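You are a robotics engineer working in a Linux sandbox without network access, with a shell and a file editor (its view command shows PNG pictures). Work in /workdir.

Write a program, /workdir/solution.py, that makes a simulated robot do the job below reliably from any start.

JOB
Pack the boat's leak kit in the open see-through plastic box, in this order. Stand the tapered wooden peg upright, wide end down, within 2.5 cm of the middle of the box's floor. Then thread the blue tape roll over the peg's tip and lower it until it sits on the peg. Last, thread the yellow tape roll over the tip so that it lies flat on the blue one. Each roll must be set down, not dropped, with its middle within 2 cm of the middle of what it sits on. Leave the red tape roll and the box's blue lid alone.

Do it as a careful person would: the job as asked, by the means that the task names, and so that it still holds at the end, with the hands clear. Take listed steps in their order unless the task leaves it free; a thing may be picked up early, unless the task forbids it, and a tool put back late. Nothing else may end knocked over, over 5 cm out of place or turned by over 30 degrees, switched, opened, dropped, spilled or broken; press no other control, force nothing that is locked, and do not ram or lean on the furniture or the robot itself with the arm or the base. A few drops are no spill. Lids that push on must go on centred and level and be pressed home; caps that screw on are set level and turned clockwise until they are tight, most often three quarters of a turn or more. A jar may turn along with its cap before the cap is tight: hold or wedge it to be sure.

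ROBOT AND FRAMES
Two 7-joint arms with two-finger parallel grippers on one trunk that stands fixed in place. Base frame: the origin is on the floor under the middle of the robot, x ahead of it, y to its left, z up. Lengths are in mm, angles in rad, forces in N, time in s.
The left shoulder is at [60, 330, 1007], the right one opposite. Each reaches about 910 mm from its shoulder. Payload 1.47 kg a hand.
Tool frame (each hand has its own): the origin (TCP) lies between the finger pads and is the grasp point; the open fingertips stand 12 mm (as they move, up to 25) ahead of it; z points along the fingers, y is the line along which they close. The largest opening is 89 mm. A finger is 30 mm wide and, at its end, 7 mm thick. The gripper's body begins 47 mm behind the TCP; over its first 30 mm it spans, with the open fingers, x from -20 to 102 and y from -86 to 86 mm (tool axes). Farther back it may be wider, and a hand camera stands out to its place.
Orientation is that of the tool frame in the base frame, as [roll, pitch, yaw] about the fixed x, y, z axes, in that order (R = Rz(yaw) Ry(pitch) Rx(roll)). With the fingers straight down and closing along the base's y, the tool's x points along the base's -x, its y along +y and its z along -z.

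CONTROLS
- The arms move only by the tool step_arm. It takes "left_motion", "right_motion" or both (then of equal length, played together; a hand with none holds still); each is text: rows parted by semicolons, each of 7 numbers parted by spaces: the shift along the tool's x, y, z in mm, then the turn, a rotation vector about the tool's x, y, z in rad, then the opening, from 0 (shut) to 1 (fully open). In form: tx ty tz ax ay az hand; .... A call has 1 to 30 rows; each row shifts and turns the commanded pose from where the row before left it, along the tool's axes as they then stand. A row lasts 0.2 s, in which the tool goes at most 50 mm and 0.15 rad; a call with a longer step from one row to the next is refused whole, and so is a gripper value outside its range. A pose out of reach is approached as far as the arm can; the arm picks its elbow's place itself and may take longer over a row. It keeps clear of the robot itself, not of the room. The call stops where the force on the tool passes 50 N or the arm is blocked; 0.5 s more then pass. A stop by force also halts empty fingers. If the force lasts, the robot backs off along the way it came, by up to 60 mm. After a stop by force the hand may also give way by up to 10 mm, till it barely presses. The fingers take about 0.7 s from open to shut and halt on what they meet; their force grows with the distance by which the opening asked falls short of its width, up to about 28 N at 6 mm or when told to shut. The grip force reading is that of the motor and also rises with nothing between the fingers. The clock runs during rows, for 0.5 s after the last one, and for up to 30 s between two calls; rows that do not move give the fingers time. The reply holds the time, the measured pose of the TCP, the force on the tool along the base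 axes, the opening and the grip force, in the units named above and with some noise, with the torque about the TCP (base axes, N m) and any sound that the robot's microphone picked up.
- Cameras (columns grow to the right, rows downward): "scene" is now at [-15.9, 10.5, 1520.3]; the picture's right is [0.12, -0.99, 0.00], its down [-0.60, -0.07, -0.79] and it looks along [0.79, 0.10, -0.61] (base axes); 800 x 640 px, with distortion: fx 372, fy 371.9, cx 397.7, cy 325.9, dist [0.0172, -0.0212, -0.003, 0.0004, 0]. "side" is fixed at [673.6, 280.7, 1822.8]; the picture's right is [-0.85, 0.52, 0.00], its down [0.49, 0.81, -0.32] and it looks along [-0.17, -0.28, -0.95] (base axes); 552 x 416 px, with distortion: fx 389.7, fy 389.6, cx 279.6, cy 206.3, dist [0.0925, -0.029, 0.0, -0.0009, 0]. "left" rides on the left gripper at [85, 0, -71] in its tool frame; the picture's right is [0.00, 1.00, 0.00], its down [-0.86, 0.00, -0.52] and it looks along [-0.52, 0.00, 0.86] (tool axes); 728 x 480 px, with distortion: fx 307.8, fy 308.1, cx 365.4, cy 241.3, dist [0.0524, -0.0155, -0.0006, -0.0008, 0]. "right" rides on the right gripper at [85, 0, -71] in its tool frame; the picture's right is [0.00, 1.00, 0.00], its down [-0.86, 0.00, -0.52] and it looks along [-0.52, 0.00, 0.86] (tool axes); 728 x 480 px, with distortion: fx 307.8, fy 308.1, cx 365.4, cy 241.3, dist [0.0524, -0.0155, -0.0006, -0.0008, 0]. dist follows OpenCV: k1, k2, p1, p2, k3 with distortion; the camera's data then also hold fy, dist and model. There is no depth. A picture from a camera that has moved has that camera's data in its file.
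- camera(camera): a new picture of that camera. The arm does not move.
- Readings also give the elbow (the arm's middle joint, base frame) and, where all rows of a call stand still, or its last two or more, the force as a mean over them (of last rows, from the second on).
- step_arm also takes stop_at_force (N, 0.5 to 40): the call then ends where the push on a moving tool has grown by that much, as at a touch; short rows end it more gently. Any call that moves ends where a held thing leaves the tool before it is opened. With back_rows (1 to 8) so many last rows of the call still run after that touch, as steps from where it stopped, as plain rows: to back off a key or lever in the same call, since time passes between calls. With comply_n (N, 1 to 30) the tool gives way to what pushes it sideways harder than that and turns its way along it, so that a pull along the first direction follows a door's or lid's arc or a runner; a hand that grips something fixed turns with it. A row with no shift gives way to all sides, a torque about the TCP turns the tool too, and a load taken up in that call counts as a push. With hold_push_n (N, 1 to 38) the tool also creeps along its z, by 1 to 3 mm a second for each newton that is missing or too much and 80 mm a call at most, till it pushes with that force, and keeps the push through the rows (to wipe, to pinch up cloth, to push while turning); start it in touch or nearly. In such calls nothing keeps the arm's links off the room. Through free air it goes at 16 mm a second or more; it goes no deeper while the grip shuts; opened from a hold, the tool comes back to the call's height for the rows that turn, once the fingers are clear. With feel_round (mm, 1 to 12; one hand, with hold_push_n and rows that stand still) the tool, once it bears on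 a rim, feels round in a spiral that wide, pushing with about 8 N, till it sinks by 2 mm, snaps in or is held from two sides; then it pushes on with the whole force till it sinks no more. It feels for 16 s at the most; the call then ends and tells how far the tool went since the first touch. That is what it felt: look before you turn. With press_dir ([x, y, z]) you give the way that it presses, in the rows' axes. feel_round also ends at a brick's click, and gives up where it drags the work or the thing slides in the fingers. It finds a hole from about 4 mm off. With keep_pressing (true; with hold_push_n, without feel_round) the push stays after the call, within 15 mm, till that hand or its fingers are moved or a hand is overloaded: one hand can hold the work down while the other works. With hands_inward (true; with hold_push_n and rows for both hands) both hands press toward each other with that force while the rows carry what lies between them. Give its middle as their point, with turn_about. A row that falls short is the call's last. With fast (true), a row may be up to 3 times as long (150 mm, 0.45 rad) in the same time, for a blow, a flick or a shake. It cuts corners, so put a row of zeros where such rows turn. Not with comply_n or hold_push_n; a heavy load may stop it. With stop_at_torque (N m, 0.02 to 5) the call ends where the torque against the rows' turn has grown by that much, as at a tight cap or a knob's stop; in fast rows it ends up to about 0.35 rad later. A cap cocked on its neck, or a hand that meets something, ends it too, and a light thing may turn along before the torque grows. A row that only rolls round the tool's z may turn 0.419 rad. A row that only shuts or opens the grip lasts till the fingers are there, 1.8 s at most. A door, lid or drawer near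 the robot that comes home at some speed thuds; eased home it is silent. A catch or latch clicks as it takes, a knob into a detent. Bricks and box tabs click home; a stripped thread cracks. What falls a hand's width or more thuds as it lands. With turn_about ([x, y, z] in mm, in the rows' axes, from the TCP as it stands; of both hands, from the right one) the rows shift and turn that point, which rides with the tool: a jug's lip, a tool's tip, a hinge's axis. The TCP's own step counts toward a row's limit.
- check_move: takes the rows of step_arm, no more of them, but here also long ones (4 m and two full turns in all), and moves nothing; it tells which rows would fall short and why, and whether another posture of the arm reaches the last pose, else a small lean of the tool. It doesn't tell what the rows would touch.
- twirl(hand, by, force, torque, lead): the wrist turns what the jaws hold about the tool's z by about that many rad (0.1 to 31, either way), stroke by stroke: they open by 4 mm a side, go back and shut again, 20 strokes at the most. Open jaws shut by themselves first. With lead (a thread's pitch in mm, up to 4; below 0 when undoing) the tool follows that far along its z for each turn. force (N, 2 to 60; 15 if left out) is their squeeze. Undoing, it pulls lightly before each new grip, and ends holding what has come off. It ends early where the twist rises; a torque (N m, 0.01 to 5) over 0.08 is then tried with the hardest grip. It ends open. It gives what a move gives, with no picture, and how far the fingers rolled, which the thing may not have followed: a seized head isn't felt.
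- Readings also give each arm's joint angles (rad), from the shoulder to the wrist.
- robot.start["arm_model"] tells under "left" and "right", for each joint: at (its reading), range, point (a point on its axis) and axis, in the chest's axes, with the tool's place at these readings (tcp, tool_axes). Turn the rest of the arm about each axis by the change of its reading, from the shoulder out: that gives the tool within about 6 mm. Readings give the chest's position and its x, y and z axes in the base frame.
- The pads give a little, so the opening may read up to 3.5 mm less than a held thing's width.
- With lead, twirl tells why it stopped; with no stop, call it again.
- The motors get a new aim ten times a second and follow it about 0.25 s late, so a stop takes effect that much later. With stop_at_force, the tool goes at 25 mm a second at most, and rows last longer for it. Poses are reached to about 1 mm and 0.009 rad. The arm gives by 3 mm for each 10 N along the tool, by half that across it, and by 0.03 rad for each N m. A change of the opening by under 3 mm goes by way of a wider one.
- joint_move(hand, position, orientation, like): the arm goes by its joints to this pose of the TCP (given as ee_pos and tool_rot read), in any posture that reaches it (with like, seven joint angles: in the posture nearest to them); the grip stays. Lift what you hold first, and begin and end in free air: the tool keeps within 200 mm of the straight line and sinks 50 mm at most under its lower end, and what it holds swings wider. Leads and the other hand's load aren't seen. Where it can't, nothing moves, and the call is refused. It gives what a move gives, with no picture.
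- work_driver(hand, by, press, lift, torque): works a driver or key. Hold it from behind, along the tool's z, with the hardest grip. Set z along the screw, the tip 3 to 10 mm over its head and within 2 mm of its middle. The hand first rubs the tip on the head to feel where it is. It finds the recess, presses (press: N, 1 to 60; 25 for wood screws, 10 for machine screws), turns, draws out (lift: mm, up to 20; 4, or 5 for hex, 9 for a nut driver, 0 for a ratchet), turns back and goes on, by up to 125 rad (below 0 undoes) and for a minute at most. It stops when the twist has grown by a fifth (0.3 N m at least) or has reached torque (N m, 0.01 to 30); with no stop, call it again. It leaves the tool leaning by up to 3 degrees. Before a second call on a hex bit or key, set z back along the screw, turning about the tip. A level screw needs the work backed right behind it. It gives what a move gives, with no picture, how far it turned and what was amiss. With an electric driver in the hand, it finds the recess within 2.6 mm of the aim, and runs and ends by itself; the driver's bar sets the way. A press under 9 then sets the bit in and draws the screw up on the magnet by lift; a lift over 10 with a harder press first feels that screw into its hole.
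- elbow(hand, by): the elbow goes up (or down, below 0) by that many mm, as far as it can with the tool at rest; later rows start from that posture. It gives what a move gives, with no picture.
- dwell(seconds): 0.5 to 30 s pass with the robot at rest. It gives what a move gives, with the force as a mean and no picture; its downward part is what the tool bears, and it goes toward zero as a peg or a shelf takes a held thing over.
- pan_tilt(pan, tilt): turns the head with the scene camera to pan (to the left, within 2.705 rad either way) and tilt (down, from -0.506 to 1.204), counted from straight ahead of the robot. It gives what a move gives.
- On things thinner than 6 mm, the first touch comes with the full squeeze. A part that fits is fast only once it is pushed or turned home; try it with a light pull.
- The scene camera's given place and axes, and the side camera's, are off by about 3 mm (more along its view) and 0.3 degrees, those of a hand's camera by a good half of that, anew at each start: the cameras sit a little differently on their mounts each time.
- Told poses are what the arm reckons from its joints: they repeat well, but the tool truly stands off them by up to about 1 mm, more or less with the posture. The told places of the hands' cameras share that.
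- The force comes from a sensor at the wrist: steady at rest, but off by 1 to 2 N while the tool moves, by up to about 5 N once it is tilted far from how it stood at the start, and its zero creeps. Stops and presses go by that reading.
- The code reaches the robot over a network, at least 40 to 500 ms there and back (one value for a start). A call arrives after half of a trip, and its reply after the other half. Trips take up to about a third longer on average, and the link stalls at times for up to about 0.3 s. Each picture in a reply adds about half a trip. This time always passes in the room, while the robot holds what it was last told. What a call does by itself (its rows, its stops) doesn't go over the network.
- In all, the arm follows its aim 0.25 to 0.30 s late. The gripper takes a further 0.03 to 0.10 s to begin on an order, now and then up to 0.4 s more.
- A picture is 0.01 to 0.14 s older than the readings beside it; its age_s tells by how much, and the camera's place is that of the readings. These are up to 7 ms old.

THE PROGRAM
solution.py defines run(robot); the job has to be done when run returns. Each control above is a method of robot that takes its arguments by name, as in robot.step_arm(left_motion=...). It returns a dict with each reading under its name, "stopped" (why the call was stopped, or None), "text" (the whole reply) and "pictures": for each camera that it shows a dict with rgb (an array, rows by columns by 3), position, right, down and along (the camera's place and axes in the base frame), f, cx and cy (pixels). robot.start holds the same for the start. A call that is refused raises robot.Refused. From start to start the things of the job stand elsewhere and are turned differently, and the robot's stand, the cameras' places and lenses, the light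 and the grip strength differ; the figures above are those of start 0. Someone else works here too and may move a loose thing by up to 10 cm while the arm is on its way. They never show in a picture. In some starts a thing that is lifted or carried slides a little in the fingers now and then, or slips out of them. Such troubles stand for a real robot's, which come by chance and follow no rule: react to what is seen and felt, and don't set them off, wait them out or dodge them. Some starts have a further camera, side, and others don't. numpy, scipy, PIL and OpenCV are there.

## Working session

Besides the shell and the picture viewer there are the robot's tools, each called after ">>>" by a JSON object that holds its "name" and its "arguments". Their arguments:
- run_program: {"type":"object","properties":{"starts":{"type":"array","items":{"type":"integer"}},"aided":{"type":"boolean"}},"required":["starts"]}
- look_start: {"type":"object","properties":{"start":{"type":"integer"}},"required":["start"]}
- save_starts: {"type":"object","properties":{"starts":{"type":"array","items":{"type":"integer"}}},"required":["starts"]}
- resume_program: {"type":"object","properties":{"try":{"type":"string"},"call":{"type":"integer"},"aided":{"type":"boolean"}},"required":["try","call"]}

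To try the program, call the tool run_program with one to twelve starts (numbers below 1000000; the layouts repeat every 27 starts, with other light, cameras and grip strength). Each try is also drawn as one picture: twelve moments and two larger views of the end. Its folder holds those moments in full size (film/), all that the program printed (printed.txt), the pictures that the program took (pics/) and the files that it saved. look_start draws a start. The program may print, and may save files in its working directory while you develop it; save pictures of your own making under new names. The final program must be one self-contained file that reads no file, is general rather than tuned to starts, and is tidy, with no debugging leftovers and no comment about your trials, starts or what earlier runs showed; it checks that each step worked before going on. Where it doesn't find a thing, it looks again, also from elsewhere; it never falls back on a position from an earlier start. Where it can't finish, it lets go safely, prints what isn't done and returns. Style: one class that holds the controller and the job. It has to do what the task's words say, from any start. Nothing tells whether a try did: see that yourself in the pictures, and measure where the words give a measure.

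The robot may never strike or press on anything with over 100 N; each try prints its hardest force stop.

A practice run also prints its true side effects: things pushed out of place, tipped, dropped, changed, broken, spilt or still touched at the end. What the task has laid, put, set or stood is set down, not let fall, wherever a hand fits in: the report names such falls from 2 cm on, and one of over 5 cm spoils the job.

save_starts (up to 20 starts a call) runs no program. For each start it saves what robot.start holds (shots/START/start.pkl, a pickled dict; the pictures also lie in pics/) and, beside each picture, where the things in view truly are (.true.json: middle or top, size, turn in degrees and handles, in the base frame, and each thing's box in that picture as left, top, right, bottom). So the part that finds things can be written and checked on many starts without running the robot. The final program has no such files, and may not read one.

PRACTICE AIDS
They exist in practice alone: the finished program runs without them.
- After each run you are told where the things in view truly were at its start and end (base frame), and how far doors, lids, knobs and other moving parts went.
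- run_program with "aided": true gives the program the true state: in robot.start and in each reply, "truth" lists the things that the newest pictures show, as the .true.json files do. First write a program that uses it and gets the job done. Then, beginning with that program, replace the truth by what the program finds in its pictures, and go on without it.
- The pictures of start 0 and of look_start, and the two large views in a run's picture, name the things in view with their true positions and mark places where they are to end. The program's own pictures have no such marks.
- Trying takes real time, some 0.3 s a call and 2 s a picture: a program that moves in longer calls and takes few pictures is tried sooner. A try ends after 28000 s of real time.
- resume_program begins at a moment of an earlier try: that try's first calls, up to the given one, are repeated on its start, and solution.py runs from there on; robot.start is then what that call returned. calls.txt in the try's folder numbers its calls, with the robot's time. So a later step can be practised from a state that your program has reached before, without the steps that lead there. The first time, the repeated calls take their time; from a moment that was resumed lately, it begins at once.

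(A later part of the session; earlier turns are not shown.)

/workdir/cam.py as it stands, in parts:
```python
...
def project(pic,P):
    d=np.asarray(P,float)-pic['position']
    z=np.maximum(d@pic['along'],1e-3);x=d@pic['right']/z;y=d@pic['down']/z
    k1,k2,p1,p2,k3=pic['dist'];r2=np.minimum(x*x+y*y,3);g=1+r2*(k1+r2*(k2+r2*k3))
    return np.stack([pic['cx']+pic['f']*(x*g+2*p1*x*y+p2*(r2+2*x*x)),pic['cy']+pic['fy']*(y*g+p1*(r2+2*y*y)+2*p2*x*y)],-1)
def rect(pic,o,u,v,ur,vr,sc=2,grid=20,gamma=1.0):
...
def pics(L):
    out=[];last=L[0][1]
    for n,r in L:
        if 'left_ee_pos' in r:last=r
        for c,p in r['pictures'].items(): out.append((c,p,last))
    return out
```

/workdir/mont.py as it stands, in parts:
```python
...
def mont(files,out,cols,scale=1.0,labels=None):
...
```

View /workdir/viz/a.png

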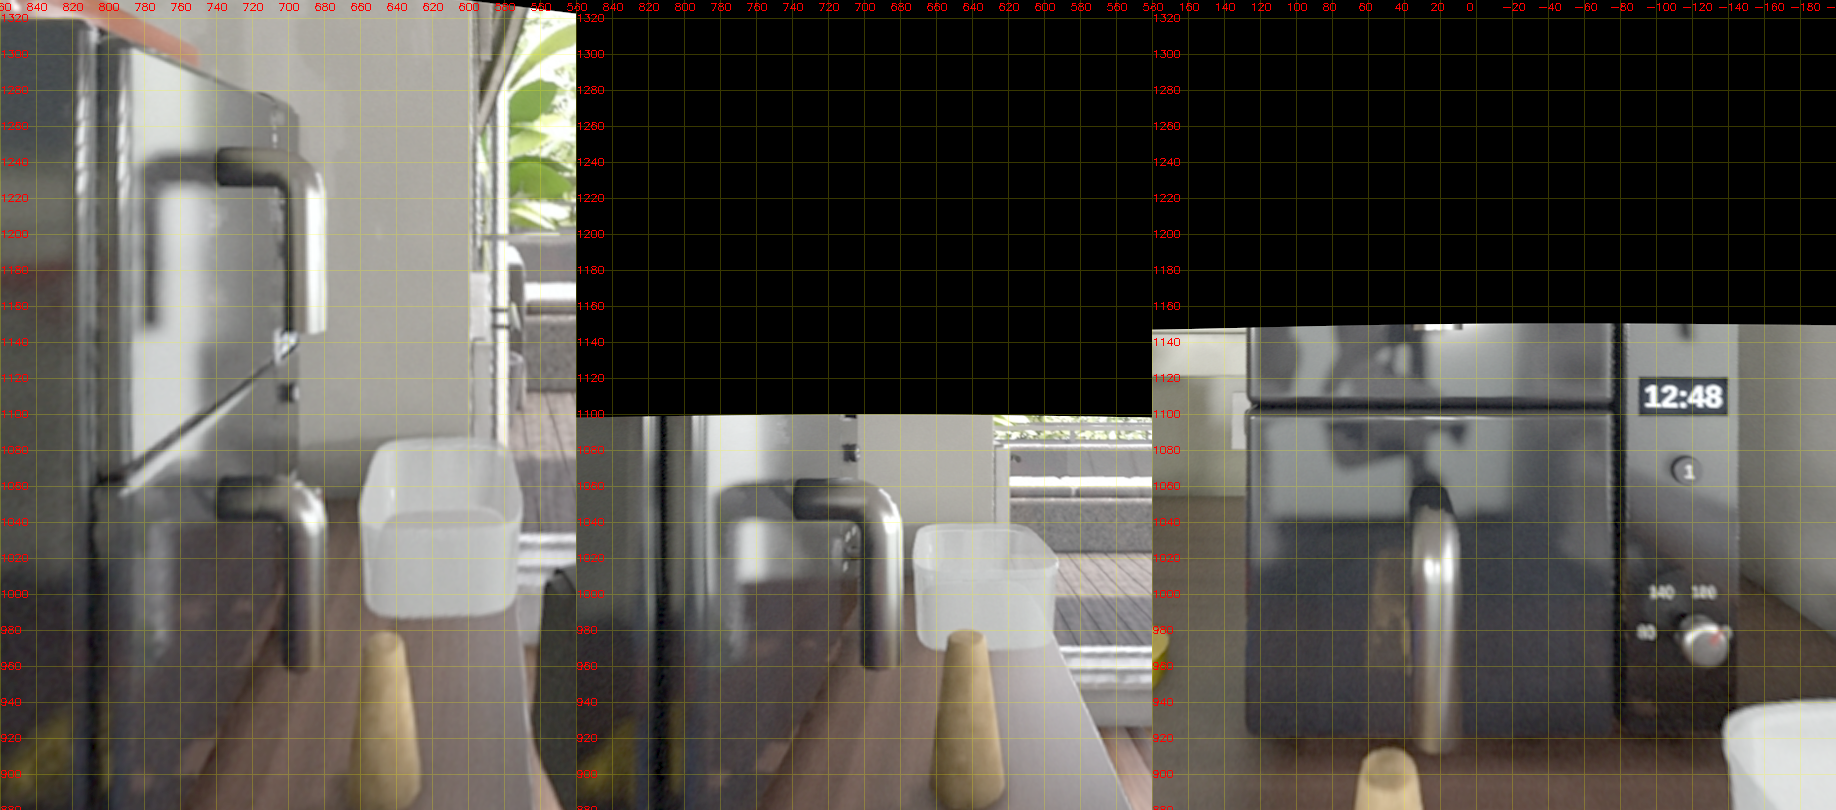

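View /workdir/viz/b.png

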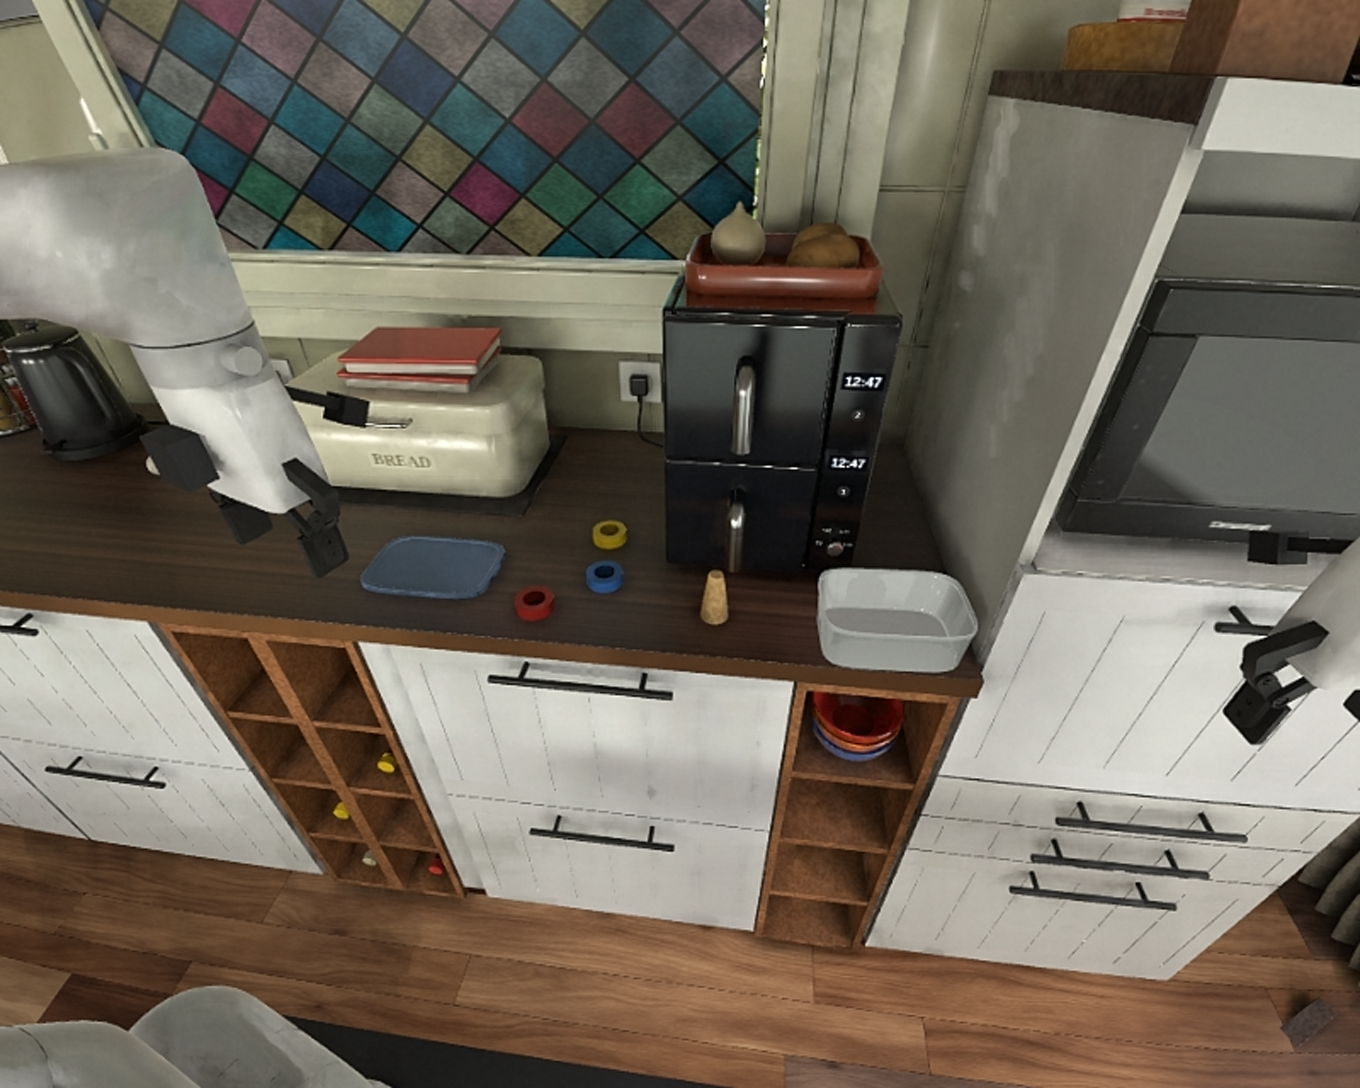

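```bash
cd /workdir; cat > truthk.py <<'E'
import json,glob,pickle,numpy as np
def things(s):
    T={}
    for f in glob.glob(f'shots/{s}/pics/*.true.json'):
        for t in json.load(open(f))['things']: T[(t['name'],tuple(t.get('centre',t.get('top'))))]=t
    return list(T.values())
def stand(s):
    """(yaw, t): base = Rz(yaw) @ layout0 + t"""
    s%=27
    if s==8: yaw=np.radians(-40);a=(736,-115);b=(475,-566)
    elif s==21: yaw=np.radians(45);a=(630,300);b=(516,234)
    else:
        yaw=0;a=(630,300)
        T=things(s)+(things(s+27) if s<13 else [])
        k=[t for t in T if t['name']=='lower basket key']
        if k:a=(736,-115);b=k[0]['centre'][:2]
        else:b=[t for t in T if t['name'].startswith('insul') and t['yaw']==-90][0]['centre'][:2]
    if s==8: yaw=np.arctan2(-620+566,677-475)-np.arctan2(-10+115,917-736)
    R=np.array([[np.cos(yaw),-np.sin(yaw),0],[np.sin(yaw),np.cos(yaw),0],[0,0,1]])
    return yaw,R,np.r_[b,0]-R@np.r_[a,0]
E
python3 -c "
from kin import *;from cam import *;from truthk import *
print(np.degrees(stand(8)[0]))
def med(o,u,v,ur,vr,sc,cams,grid):
    S=[]
    for s in range(40):
        d=pickle.load(open(f'shots/{s}/start.pkl','rb'));_,R,t=stand(s)
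        for c in cams: S.append(rect(d['pictures'][c],R@o+t,R@u,R@v,ur,vr,sc,grid,.7))
    return np.median(S,0).astype(np.uint8)
a=med(np.array([585,0,0]),[0,1,0],[0,0,1],(900,-950),(1150,50),.9,['scene'],50)
cv2.imwrite('viz/a.png',a)
a=med(np.array([0,0,910]),[0,1,0],[1,0,0],(650,-400),(1000,480),1.5,['side'],20)
cv2.imwrite('viz/b.png',a)
"
```

```text
-45.08518986086432
```

View /workdir/viz/a.png

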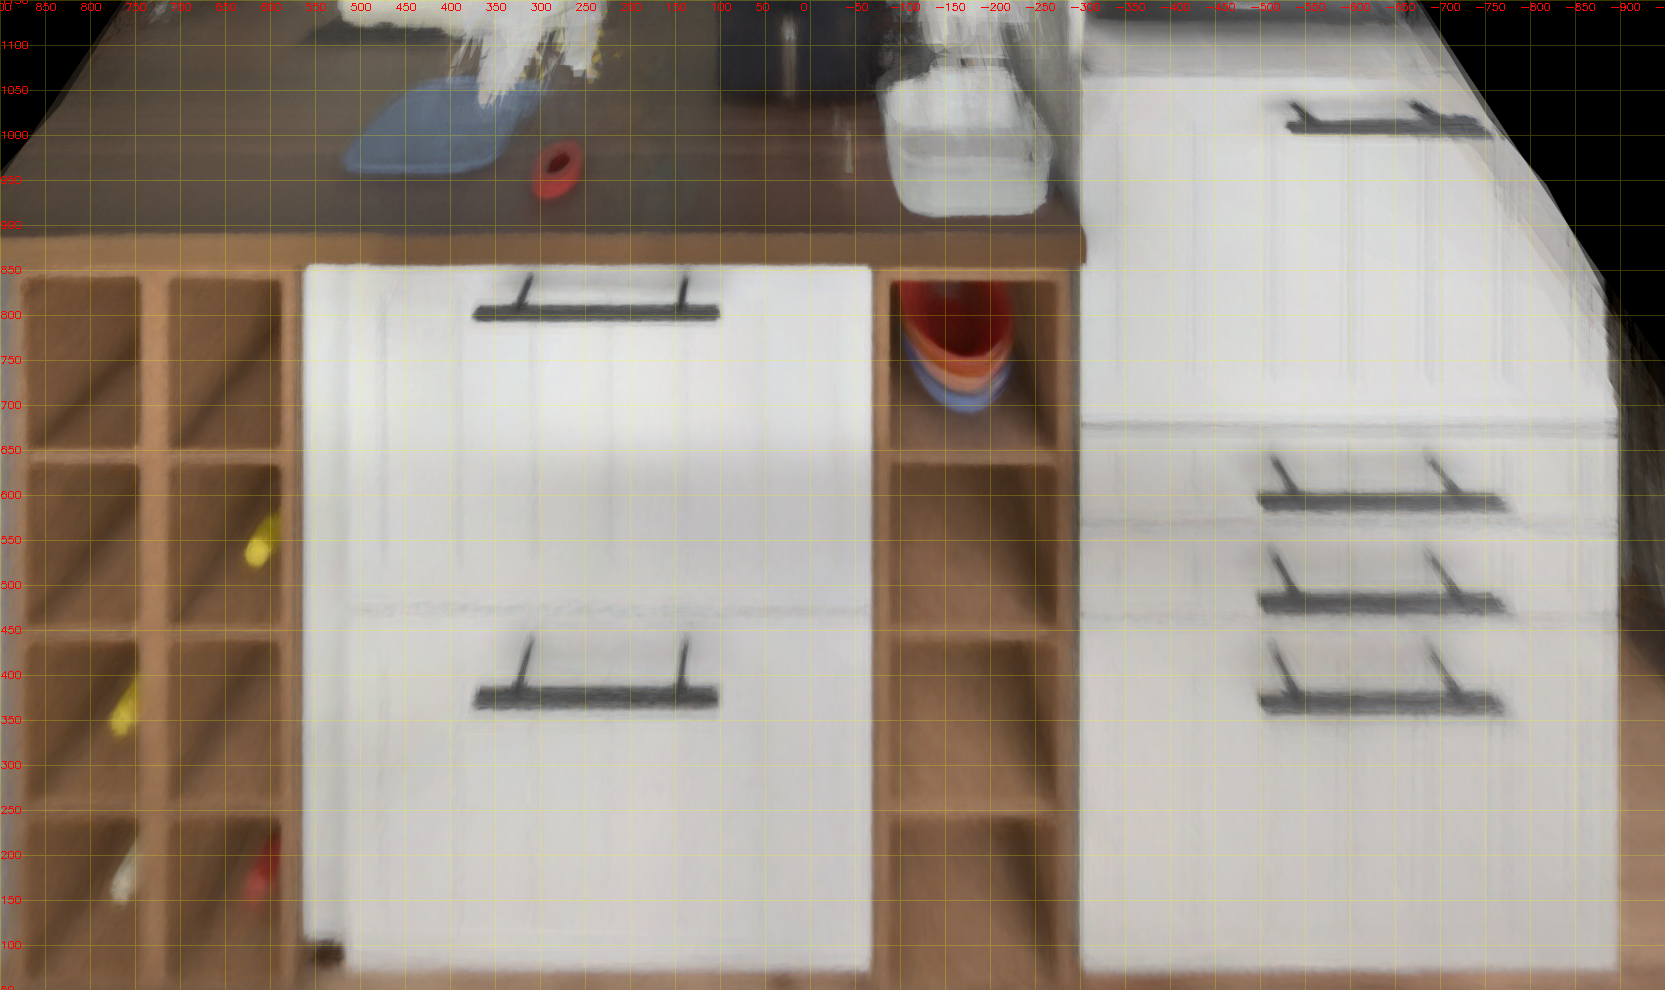

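View /workdir/viz/b.png

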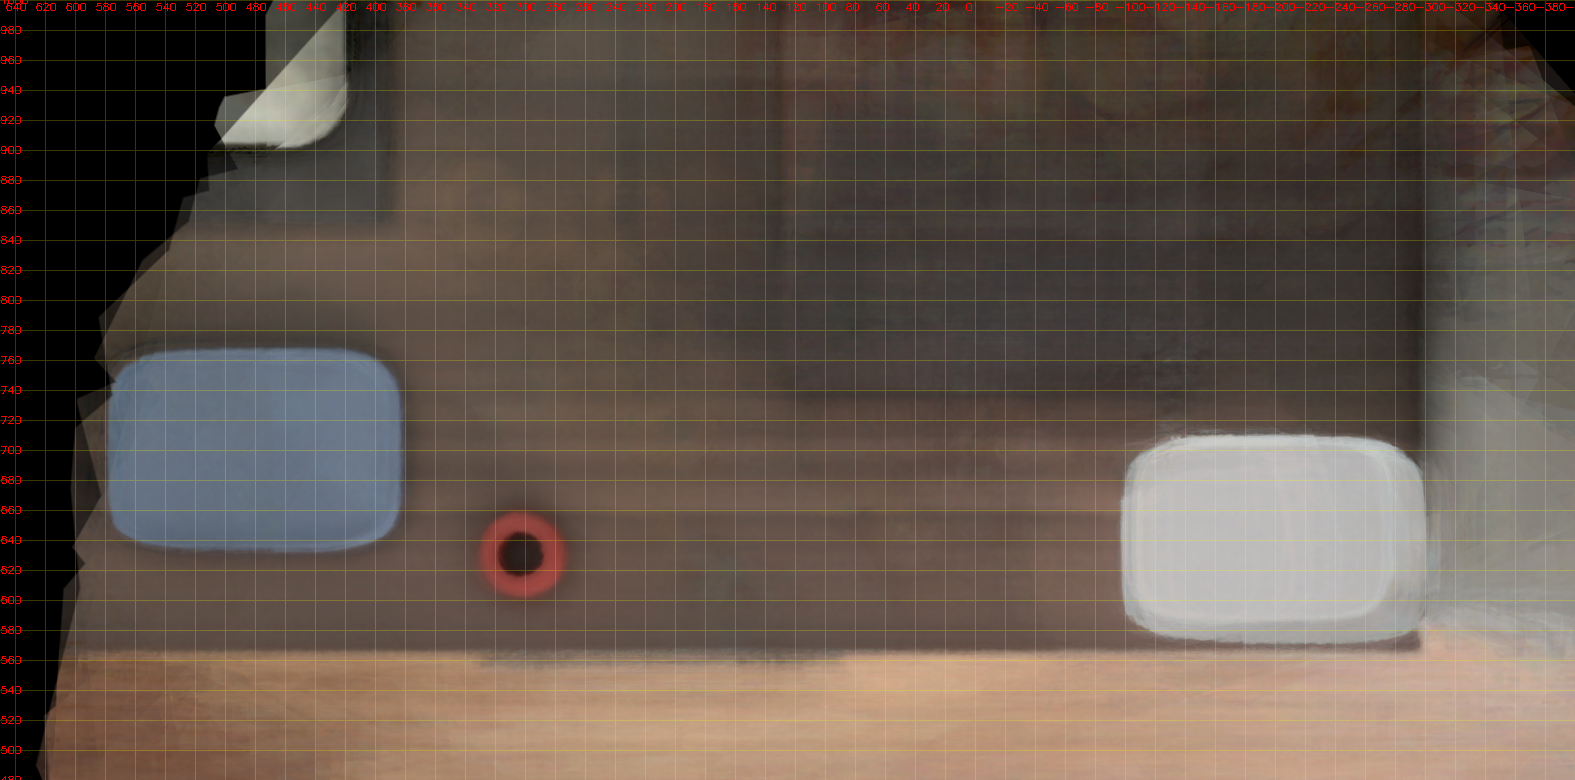

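```bash
cd /workdir; sed -i 's/^    if s==8: yaw=np.arctan2.*$//; s/np.radians(-40)/np.radians(-45)/' truthk.py
cat >> truthk.py <<'E'
O=np.array([565.,-298,910])
def frame(s):
    yaw,R,t=stand(s); return R,R@O+t
def toK(pic,s):
    R,o=frame(s); p=dict(pic); p['position']=(pic['position']-o)@R
    for k in('right','down','along'):p[k]=pic[k]@R
    return p
E
cat > caledge.py <<'E'
from kin import *;from cam import *;from truthk import *
from scipy.ndimage import map_coordinates as mc
from scipy.optimize import least_squares
np.set_printoptions(precision=1,suppress=True)
E=[((20,230,-780),(20,230,-110),(0,1,0)),((20,861,-760),(20,861,-110),(0,-1,0)),((20,-2,-780),(20,-2,-110),(0,-1,0)),
((20,260,-838),(20,790,-838),(0,0,1)),((20,-570,-838),(20,-30,-838),(0,0,1)),((0,270,-33),(0,780,-33),(0,0,-1)),((20,-600,-780),(20,-600,-250),(0,1,0)),
((20,1190,-780),(20,1190,-110),(0,1,0)),((20,-2,30),(20,-2,140),(0,-1,0)),((0,30,0),(0,800,0),(0,0,-1)),((176,428,250),(176,428,370),(0,1,0)),((176,148,200),(176,148,370),(0,-1,0))]
P=[]
for s in range(40):
    d=pickle.load(open(f'shots/{s}/start.pkl','rb'))
    for c in('scene','left','right'):
        p=toK(d['pictures'][c],s);p['c']=c;p['L']=cv2.GaussianBlur(p['rgb'].astype(np.float32),(0,0),.8);P.append(p)
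for k,(a,b,n) in enumerate(E):
    a,b,n=map(np.array,(a,b,n));t=(b-a)/np.linalg.norm(b-a);m=np.cross(t,n);obs=[]
    for p in P:
        X=np.linspace(a,b,30);u=project(p,X);tt=project(p,X+t)-u;nn=np.c_[-tt[:,1],tt[:,0]];nn/=np.linalg.norm(nn,axis=1)[:,None]+1e-9
        nn*=np.sign(((project(p,X+n)-u)*nn).sum(1))[:,None]
        H,W=p['L'].shape[:2];ok=(u[:,0]>10)&(u[:,0]<W-10)&(u[:,1]>10)&(u[:,1]<H-10)
        o=np.arange(-6,6.01,.1);S=u[:,None]+o[None,:,None]*nn[:,None]
        v=mc(p['L'][...,0 if k==9 else 2],[S[...,1],S[...,0]],order=1);g=v[:,20:]-v[:,:-20];j=g.argmax(1);ok&=(g.max(1)>(8 if k==9 else 20))&(j>0)&(j<g.shape[1]-1)
        if ok.sum()>10: obs.append((p,X[ok],(u+o[j+10,None]*nn)[ok],nn[ok]))
    f=lambda x:np.array([np.median(((project(p,X+x[0]*n+x[1]*m)-u)*nn).sum(1)) for p,X,u,nn in obs])
    if not obs: print(k,'none');continue
    r=least_squares(lambda x:np.r_[f(x),x*.02],[0,0],loss='soft_l1',diff_step=None);e=f(r.x);cs=np.array([o[0]['c'] for o in obs])
    print(k,a+r.x[0]*n+r.x[1]*m,{c:(int((cs==c).sum()),round(float(e[cs==c].mean()),1),round(float(e[cs==c].std()),1)) for c in map(str,set(cs))})
E
python3 caledge.py
python3 -c "
from kin import *;from cam import *;from mont import *
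L0=pickle.load(open('runs/003_start0/log.pkl','rb'));P0=pics(L0)
L=pickle.load(open('runs/004_start27/log.pkl','rb'));P=pics(L)
r=[p for c,p,l in P0 if c=='right'][3];l=[p for c,p,l in P0 if c=='left']
u=[np.cos(np.radians(93)),np.sin(np.radians(93)),0];v=[u[1],-u[0],0]
a=rect(r,[627,-185,976],u,v,(110,-110),(80,-80),3.5,10);b=rect(r,[627,-185,913],u,v,(110,-110),(80,-80),3.5,10)
c=rect(l[-1],[700,214,928],[0,1,0],[1,0,0],(40,-40),(35,-35),8,5)
d0=np.array([644,46,0])-P[19][1]['position'];d0[2]=0;d0/=np.linalg.norm(d0)
d=rect(P[19][1],[644,46,910],[d0[1],-d0[0],0],[0,0,1],(-50,50),(88,-22),5,5)
mont([a,b,c,d],'viz/a.png',2)
"
```

```text
0 [  19.1  227.9 -780. ] {'right': (40, 0.3, 0.9), 'scene': (40, -0.9, 1.5), 'left': (40, 0.3, 1.0)}
1 [  32.8  872.9 -760. ] {'right': (37, 0.1, 1.1), 'scene': (40, 0.2, 1.5), 'left': (40, -0.0, 1.0)}
2 [  19.6   -3.5 -780. ] {'right': (40, -0.3, 1.1), 'scene': (38, 0.9, 1.8), 'left': (40, -0.1, 1.2)}
3 [  14.6  260.  -828.3] {'right': (40, -0.0, 1.2), 'scene': (37, -0.3, 1.4), 'left': (40, 0.2, 0.7)}
4 [  14.1 -570.  -826.6] {'right': (38, 0.1, 1.0), 'scene': (36, -0.1, 1.6), 'left': (38, -0.1, 0.9)}
5 [ -1.7 270.  -30.8] {'right': (39, -0.1, 1.3), 'scene': (40, 0.3, 1.5), 'left': (40, -0.2, 1.0)}
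6 [  16.5 -595.1 -780. ] {'right': (37, 0.3, 1.4), 'scene': (39, -0.5, 2.3), 'left': (14, -0.4, 1.2)}
7 [  16.9 1194.9 -780. ] {'right': (18, 0.1, 1.0), 'scene': (34, 0.1, 1.6), 'left': (39, -0.2, 1.1)}
8 [21.2 -4.3 30. ] {'right': (22, -0.5, 1.4), 'scene': (32, 0.9, 1.8), 'left': (8, -0.7, 1.7)}
9 [-0.9 30.   2.5] {'right': (39, -0.1, 1.3), 'scene': (39, 0.2, 1.3), 'left': (40, -0.0, 1.1)}
10 [178.5 426.8 250. ] {'scene': (39, 0.0, 1.7)}
11 [181.9 151.2 200. ] {'scene': (13, -0.3, 1.4)}
```

View /workdir/viz/a.png

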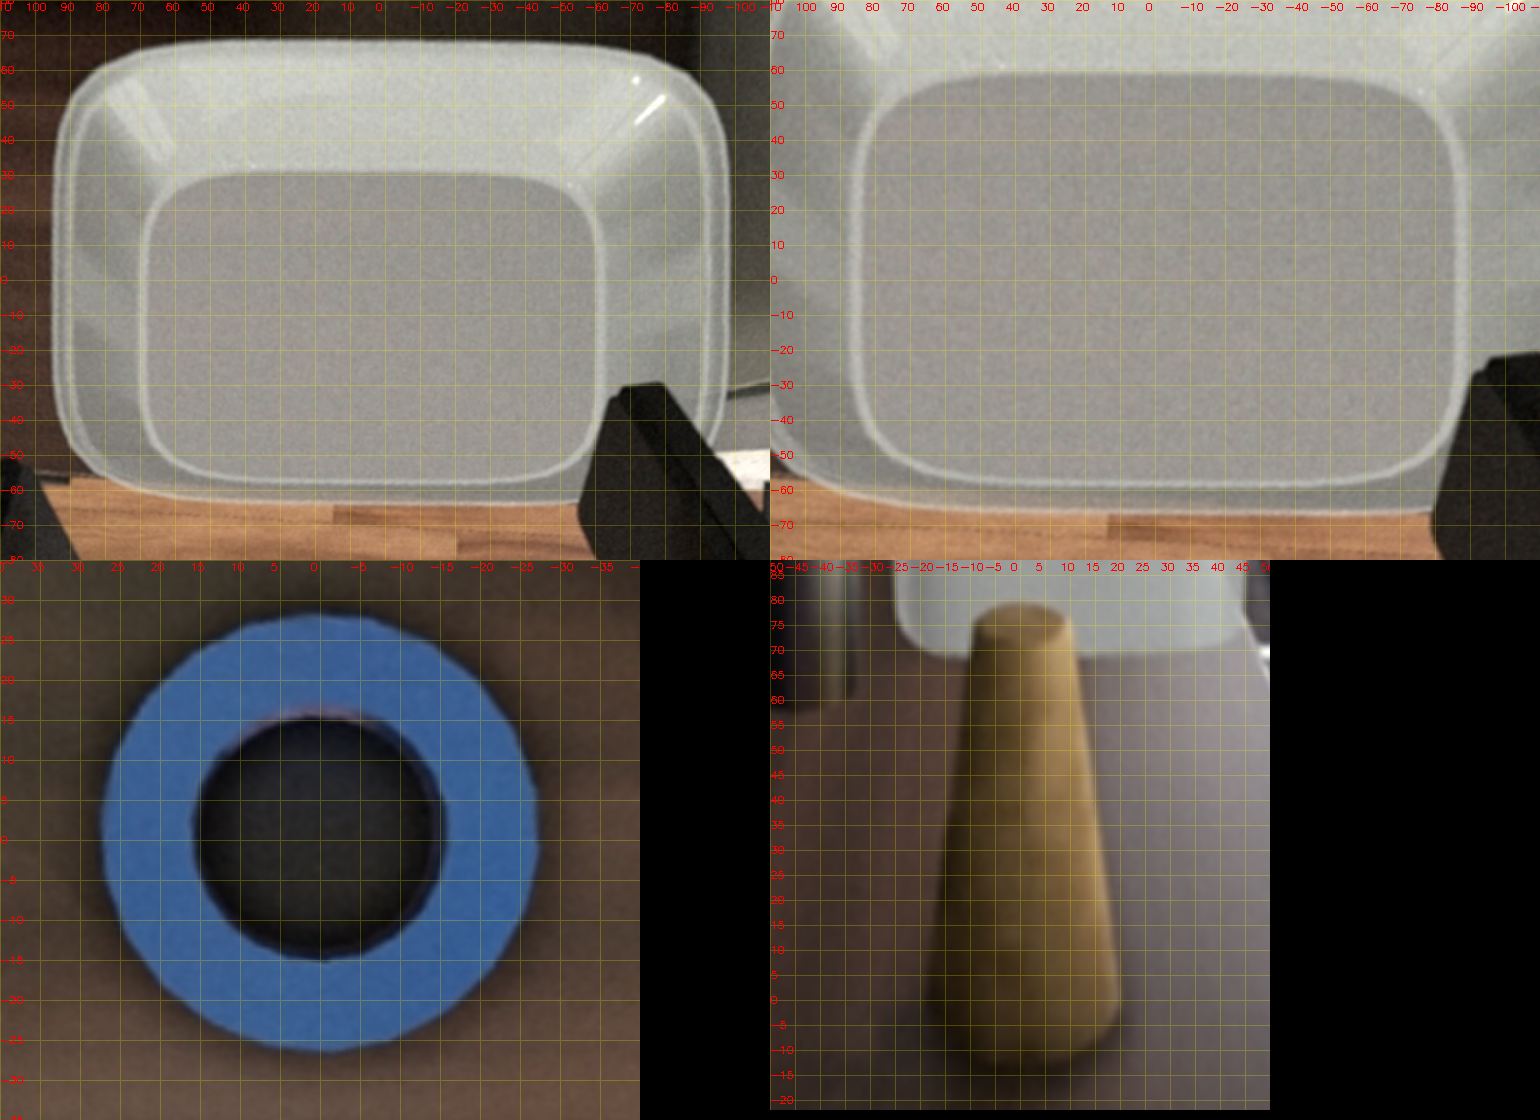

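```bash
cd /workdir; cat >> truthk.py <<'E'
def layout(s):
    """true K places of peg, blue, yellow, red, box for a layout"""
    s%=27; R,o=frame(s); out={}
    T=json.load(open(f'shots/{s}/pics/000_scene.true.json'))['things']
    rolls=[t for t in T if t['name'].startswith('insul')]
    k=lambda c:(np.array(c)-o)@R
    out['peg']=k(T[0]['centre']); b=[t for t in T if t['name']=='blue box'][0]
    out['box']=np.r_[k(b['top'])[:2],np.radians(b['yaw'])-stand(s)[0]]
    out['blue']=k(rolls[0]['centre']);out['yellow']=k(rolls[1]['centre']);out['red']=np.array([65,598,9.]);out['lid']=np.array([135,778,5.])
    return out
E
python3 -c "
from kin import *;from cam import *;from truthk import *;from mont import *
np.set_printoptions(precision=0,suppress=True)
for s in range(27):
    l=layout(s);R,o=frame(s);print(s,'robot',(-o@R)[:2],round(np.degrees(stand(s)[0])),{k:l[k][:2].round().tolist() for k in('peg','blue','yellow','box')},round(np.degrees(l['box'][2])))
im=np.full((700,700,3),40,np.uint8);col=dict(peg=(80,170,230),blue=(255,80,0),yellow=(0,255,255),red=(0,0,255),lid=(255,200,150),box=(255,255,255),top=(0,160,0),floor=(200,0,200))
S={k:[] for k in col}
for s in range(40):
    d=pickle.load(open(f'shots/{s}/start.pkl','rb'));l=layout(s)
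    for c in('side','left','right','scene'):
        p=toK(d['pictures'][c],s);I=cv2.GaussianBlur(p['rgb'].astype(np.float32),(0,0),.8)+6
        ring=np.array([[21*np.cos(a),21*np.sin(a),9] for a in range(6)])
        X=dict(peg=l['peg']+np.array([[0,0,-20],[0,0,0],[0,10,-20],[0,-10,-20]]),blue=l['blue']+ring,yellow=l['yellow']+ring,red=l['red']+ring,lid=l['lid']+ring,box=np.r_[l['box'][:2],30]+ring,top=np.array([[20,640,0],[120,450,0],[15,250,0]]),floor=np.array([[-150,y,-910] for y in(0,200,500)]))
        for k,x in X.items():
            for u,v in project(p,x).round().astype(int):
                if 0<=u<I.shape[1] and 0<=v<I.shape[0]:
                    r,g,b=I[v,u];a=np.log(r/g);bb=np.log(g/b);S[k].append((a,bb,g))
                    cv2.circle(im,(int(250+a*250),int(500-bb*250)),1,col[k],-1)
for t in np.arange(-1,2.1,.25):
    cv2.putText(im,str(t),(int(240+t*250),695),0,.35,(255,255,255));cv2.putText(im,str(t),(0,int(503-t*250)),0,.35,(255,255,255))
L0=pickle.load(open('runs/003_start0/log.pkl','rb'));P0=pics(L0)
L=pickle.load(open('runs/004_start27/log.pkl','rb'));P=pics(L)
def gb(p):
    I=cv2.GaussianBlur(p['rgb'].astype(np.float32),(0,0),1)+6;a=np.log(I[...,0]/I[...,1]);b=np.log(I[...,1]/I[...,2])
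    return cv2.resize(cv2.applyColorMap(np.clip((b-.5*a+.2)*255,0,255).astype(np.uint8),cv2.COLORMAP_TURBO),(530,350))
r=[p for c,p,l in P0 if c=='right'];l=[p for c,p,l in P0 if c=='left'];sc=[p for c,p,l in P0 if c=='scene']
cv2.imwrite('viz/a.png',np.hstack([im,np.vstack([gb(r[3]),gb(P[19][1])]),np.vstack([gb(l[-1]),gb(sc[1])])]))
"
```

```text
0 robot [-565.  298.] 0 {'peg': [79.0, 344.0], 'blue': [135.0, 512.0], 'yellow': [242.0, 527.0], 'box': [62.0, 113.0]} 93
1 robot [-615.  298.] 0 {'peg': [76.0, 253.0], 'blue': [42.0, 479.0], 'yellow': [187.0, 559.0], 'box': [80.0, 108.0]} -90
2 robot [-515.  298.] 0 {'peg': [49.0, 240.0], 'blue': [33.0, 454.0], 'yellow': [164.0, 550.0], 'box': [80.0, 108.0]} -90
3 robot [-565.  298.] 0 {'peg': [77.0, 345.0], 'blue': [163.0, 600.0], 'yellow': [149.0, 497.0], 'box': [71.0, 173.0]} -81
4 robot [-615.  248.] 0 {'peg': [61.0, 263.0], 'blue': [37.0, 450.0], 'yellow': [283.0, 605.0], 'box': [80.0, 108.0]} -90
5 robot [-565.  298.] 0 {'peg': [136.0, 390.0], 'blue': [54.0, 484.0], 'yellow': [242.0, 572.0], 'box': [79.0, 209.0]} -89
6 robot [-515.  298.] 0 {'peg': [107.0, 386.0], 'blue': [21.0, 477.0], 'yellow': [294.0, 622.0], 'box': [80.0, 108.0]} -90
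7 robot [-565.  348.] 0 {'peg': [71.0, 338.0], 'blue': [72.0, 428.0], 'yellow': [108.0, 507.0], 'box': [65.0, 108.0]} 102
8 robot [-565.  247.] -45 {'peg': [32.0, 324.0], 'blue': [213.0, 540.0], 'yellow': [71.0, 524.0], 'box': [70.0, 179.0]} -77
9 robot [-615.  298.] 0 {'peg': [18.0, 465.0], 'blue': [25.0, 378.0], 'yellow': [175.0, 556.0], 'box': [80.0, 108.0]} -90
10 robot [-565.  348.] 0 {'peg': [133.0, 265.0], 'blue': [183.0, 602.0], 'yellow': [281.0, 592.0], 'box': [78.0, 63.0]} 179
11 robot [-565.  348.] 0 {'peg': [140.0, 268.0], 'blue': [80.0, 468.0], 'yellow': [237.0, 539.0], 'box': [80.0, 108.0]} -90
12 robot [-515.  348.] 0 {'peg': [56.0, 259.0], 'blue': [176.0, 615.0], 'yellow': [287.0, 529.0], 'box': [80.0, 108.0]} -90
13 robot [-565.  248.] 0 {'peg': [37.0, 259.0], 'blue': [116.0, 397.0], 'yellow': [191.0, 481.0], 'box': [80.0, 108.0]} -90
14 robot [-565.  248.] 0 {'peg': [123.0, 263.0], 'blue': [157.0, 622.0], 'yellow': [89.0, 372.0], 'box': [80.0, 108.0]} -90
15 robot [-565.  248.] 0 {'peg': [204.0, 517.0], 'blue': [105.0, 295.0], 'yellow': [226.0, 616.0], 'box': [80.0, 108.0]} -90
16 robot [-565.  248.] 0 {'peg': [41.0, 332.0], 'blue': [162.0, 510.0], 'yellow': [32.0, 495.0], 'box': [80.0, 108.0]} -90
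17 robot [-615.  348.] 0 {'peg': [98.0, 346.0], 'blue': [96.0, 279.0], 'yellow': [252.0, 577.0], 'box': [80.0, 108.0]} -90
18 robot [-565.  248.] 0 {'peg': [174.0, 86.0], 'blue': [108.0, 361.0], 'yellow': [161.0, 520.0], 'box': [57.0, 148.0]} -93
19 robot [-615.  248.] 0 {'peg': [92.0, 338.0], 'blue': [33.0, 410.0], 'yellow': [72.0, 521.0], 'box': [77.0, 147.0]} -76
20 robot [-515.  348.] 0 {'peg': [122.0, 437.0], 'blue': [33.0, 464.0], 'yellow': [216.0, 483.0], 'box': [80.0, 108.0]} -90
21 robot [-465.  797.] 45 {'peg': [228.0, 473.0], 'blue': [73.0, 334.0], 'yellow': [182.0, 545.0], 'box': [80.0, 108.0]} -90
22 robot [-515.  298.] 0 {'peg': [62.0, 261.0], 'blue': [85.0, 403.0], 'yellow': [139.0, 597.0], 'box': [80.0, 108.0]} -90
23 robot [-565.  298.] 0 {'peg': [39.0, 381.0], 'blue': [226.0, 536.0], 'yellow': [84.0, 520.0], 'box': [75.0, 146.0]} 80
24 robot [-515.  348.] 0 {'peg': [19.0, 421.0], 'blue': [95.0, 427.0], 'yellow': [287.0, 626.0], 'box': [69.0, 176.0]} -97
25 robot [-515.  348.] 0 {'peg': [44.0, 487.0], 'blue': [37.0, 403.0], 'yellow': [218.0, 514.0], 'box': [49.0, 132.0]} 92
26 robot [-615.  348.] 0 {'peg': [73.0, 241.0], 'blue': [41.0, 384.0], 'yellow': [227.0, 564.0], 'box': [80.0, 108.0]} -90
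```

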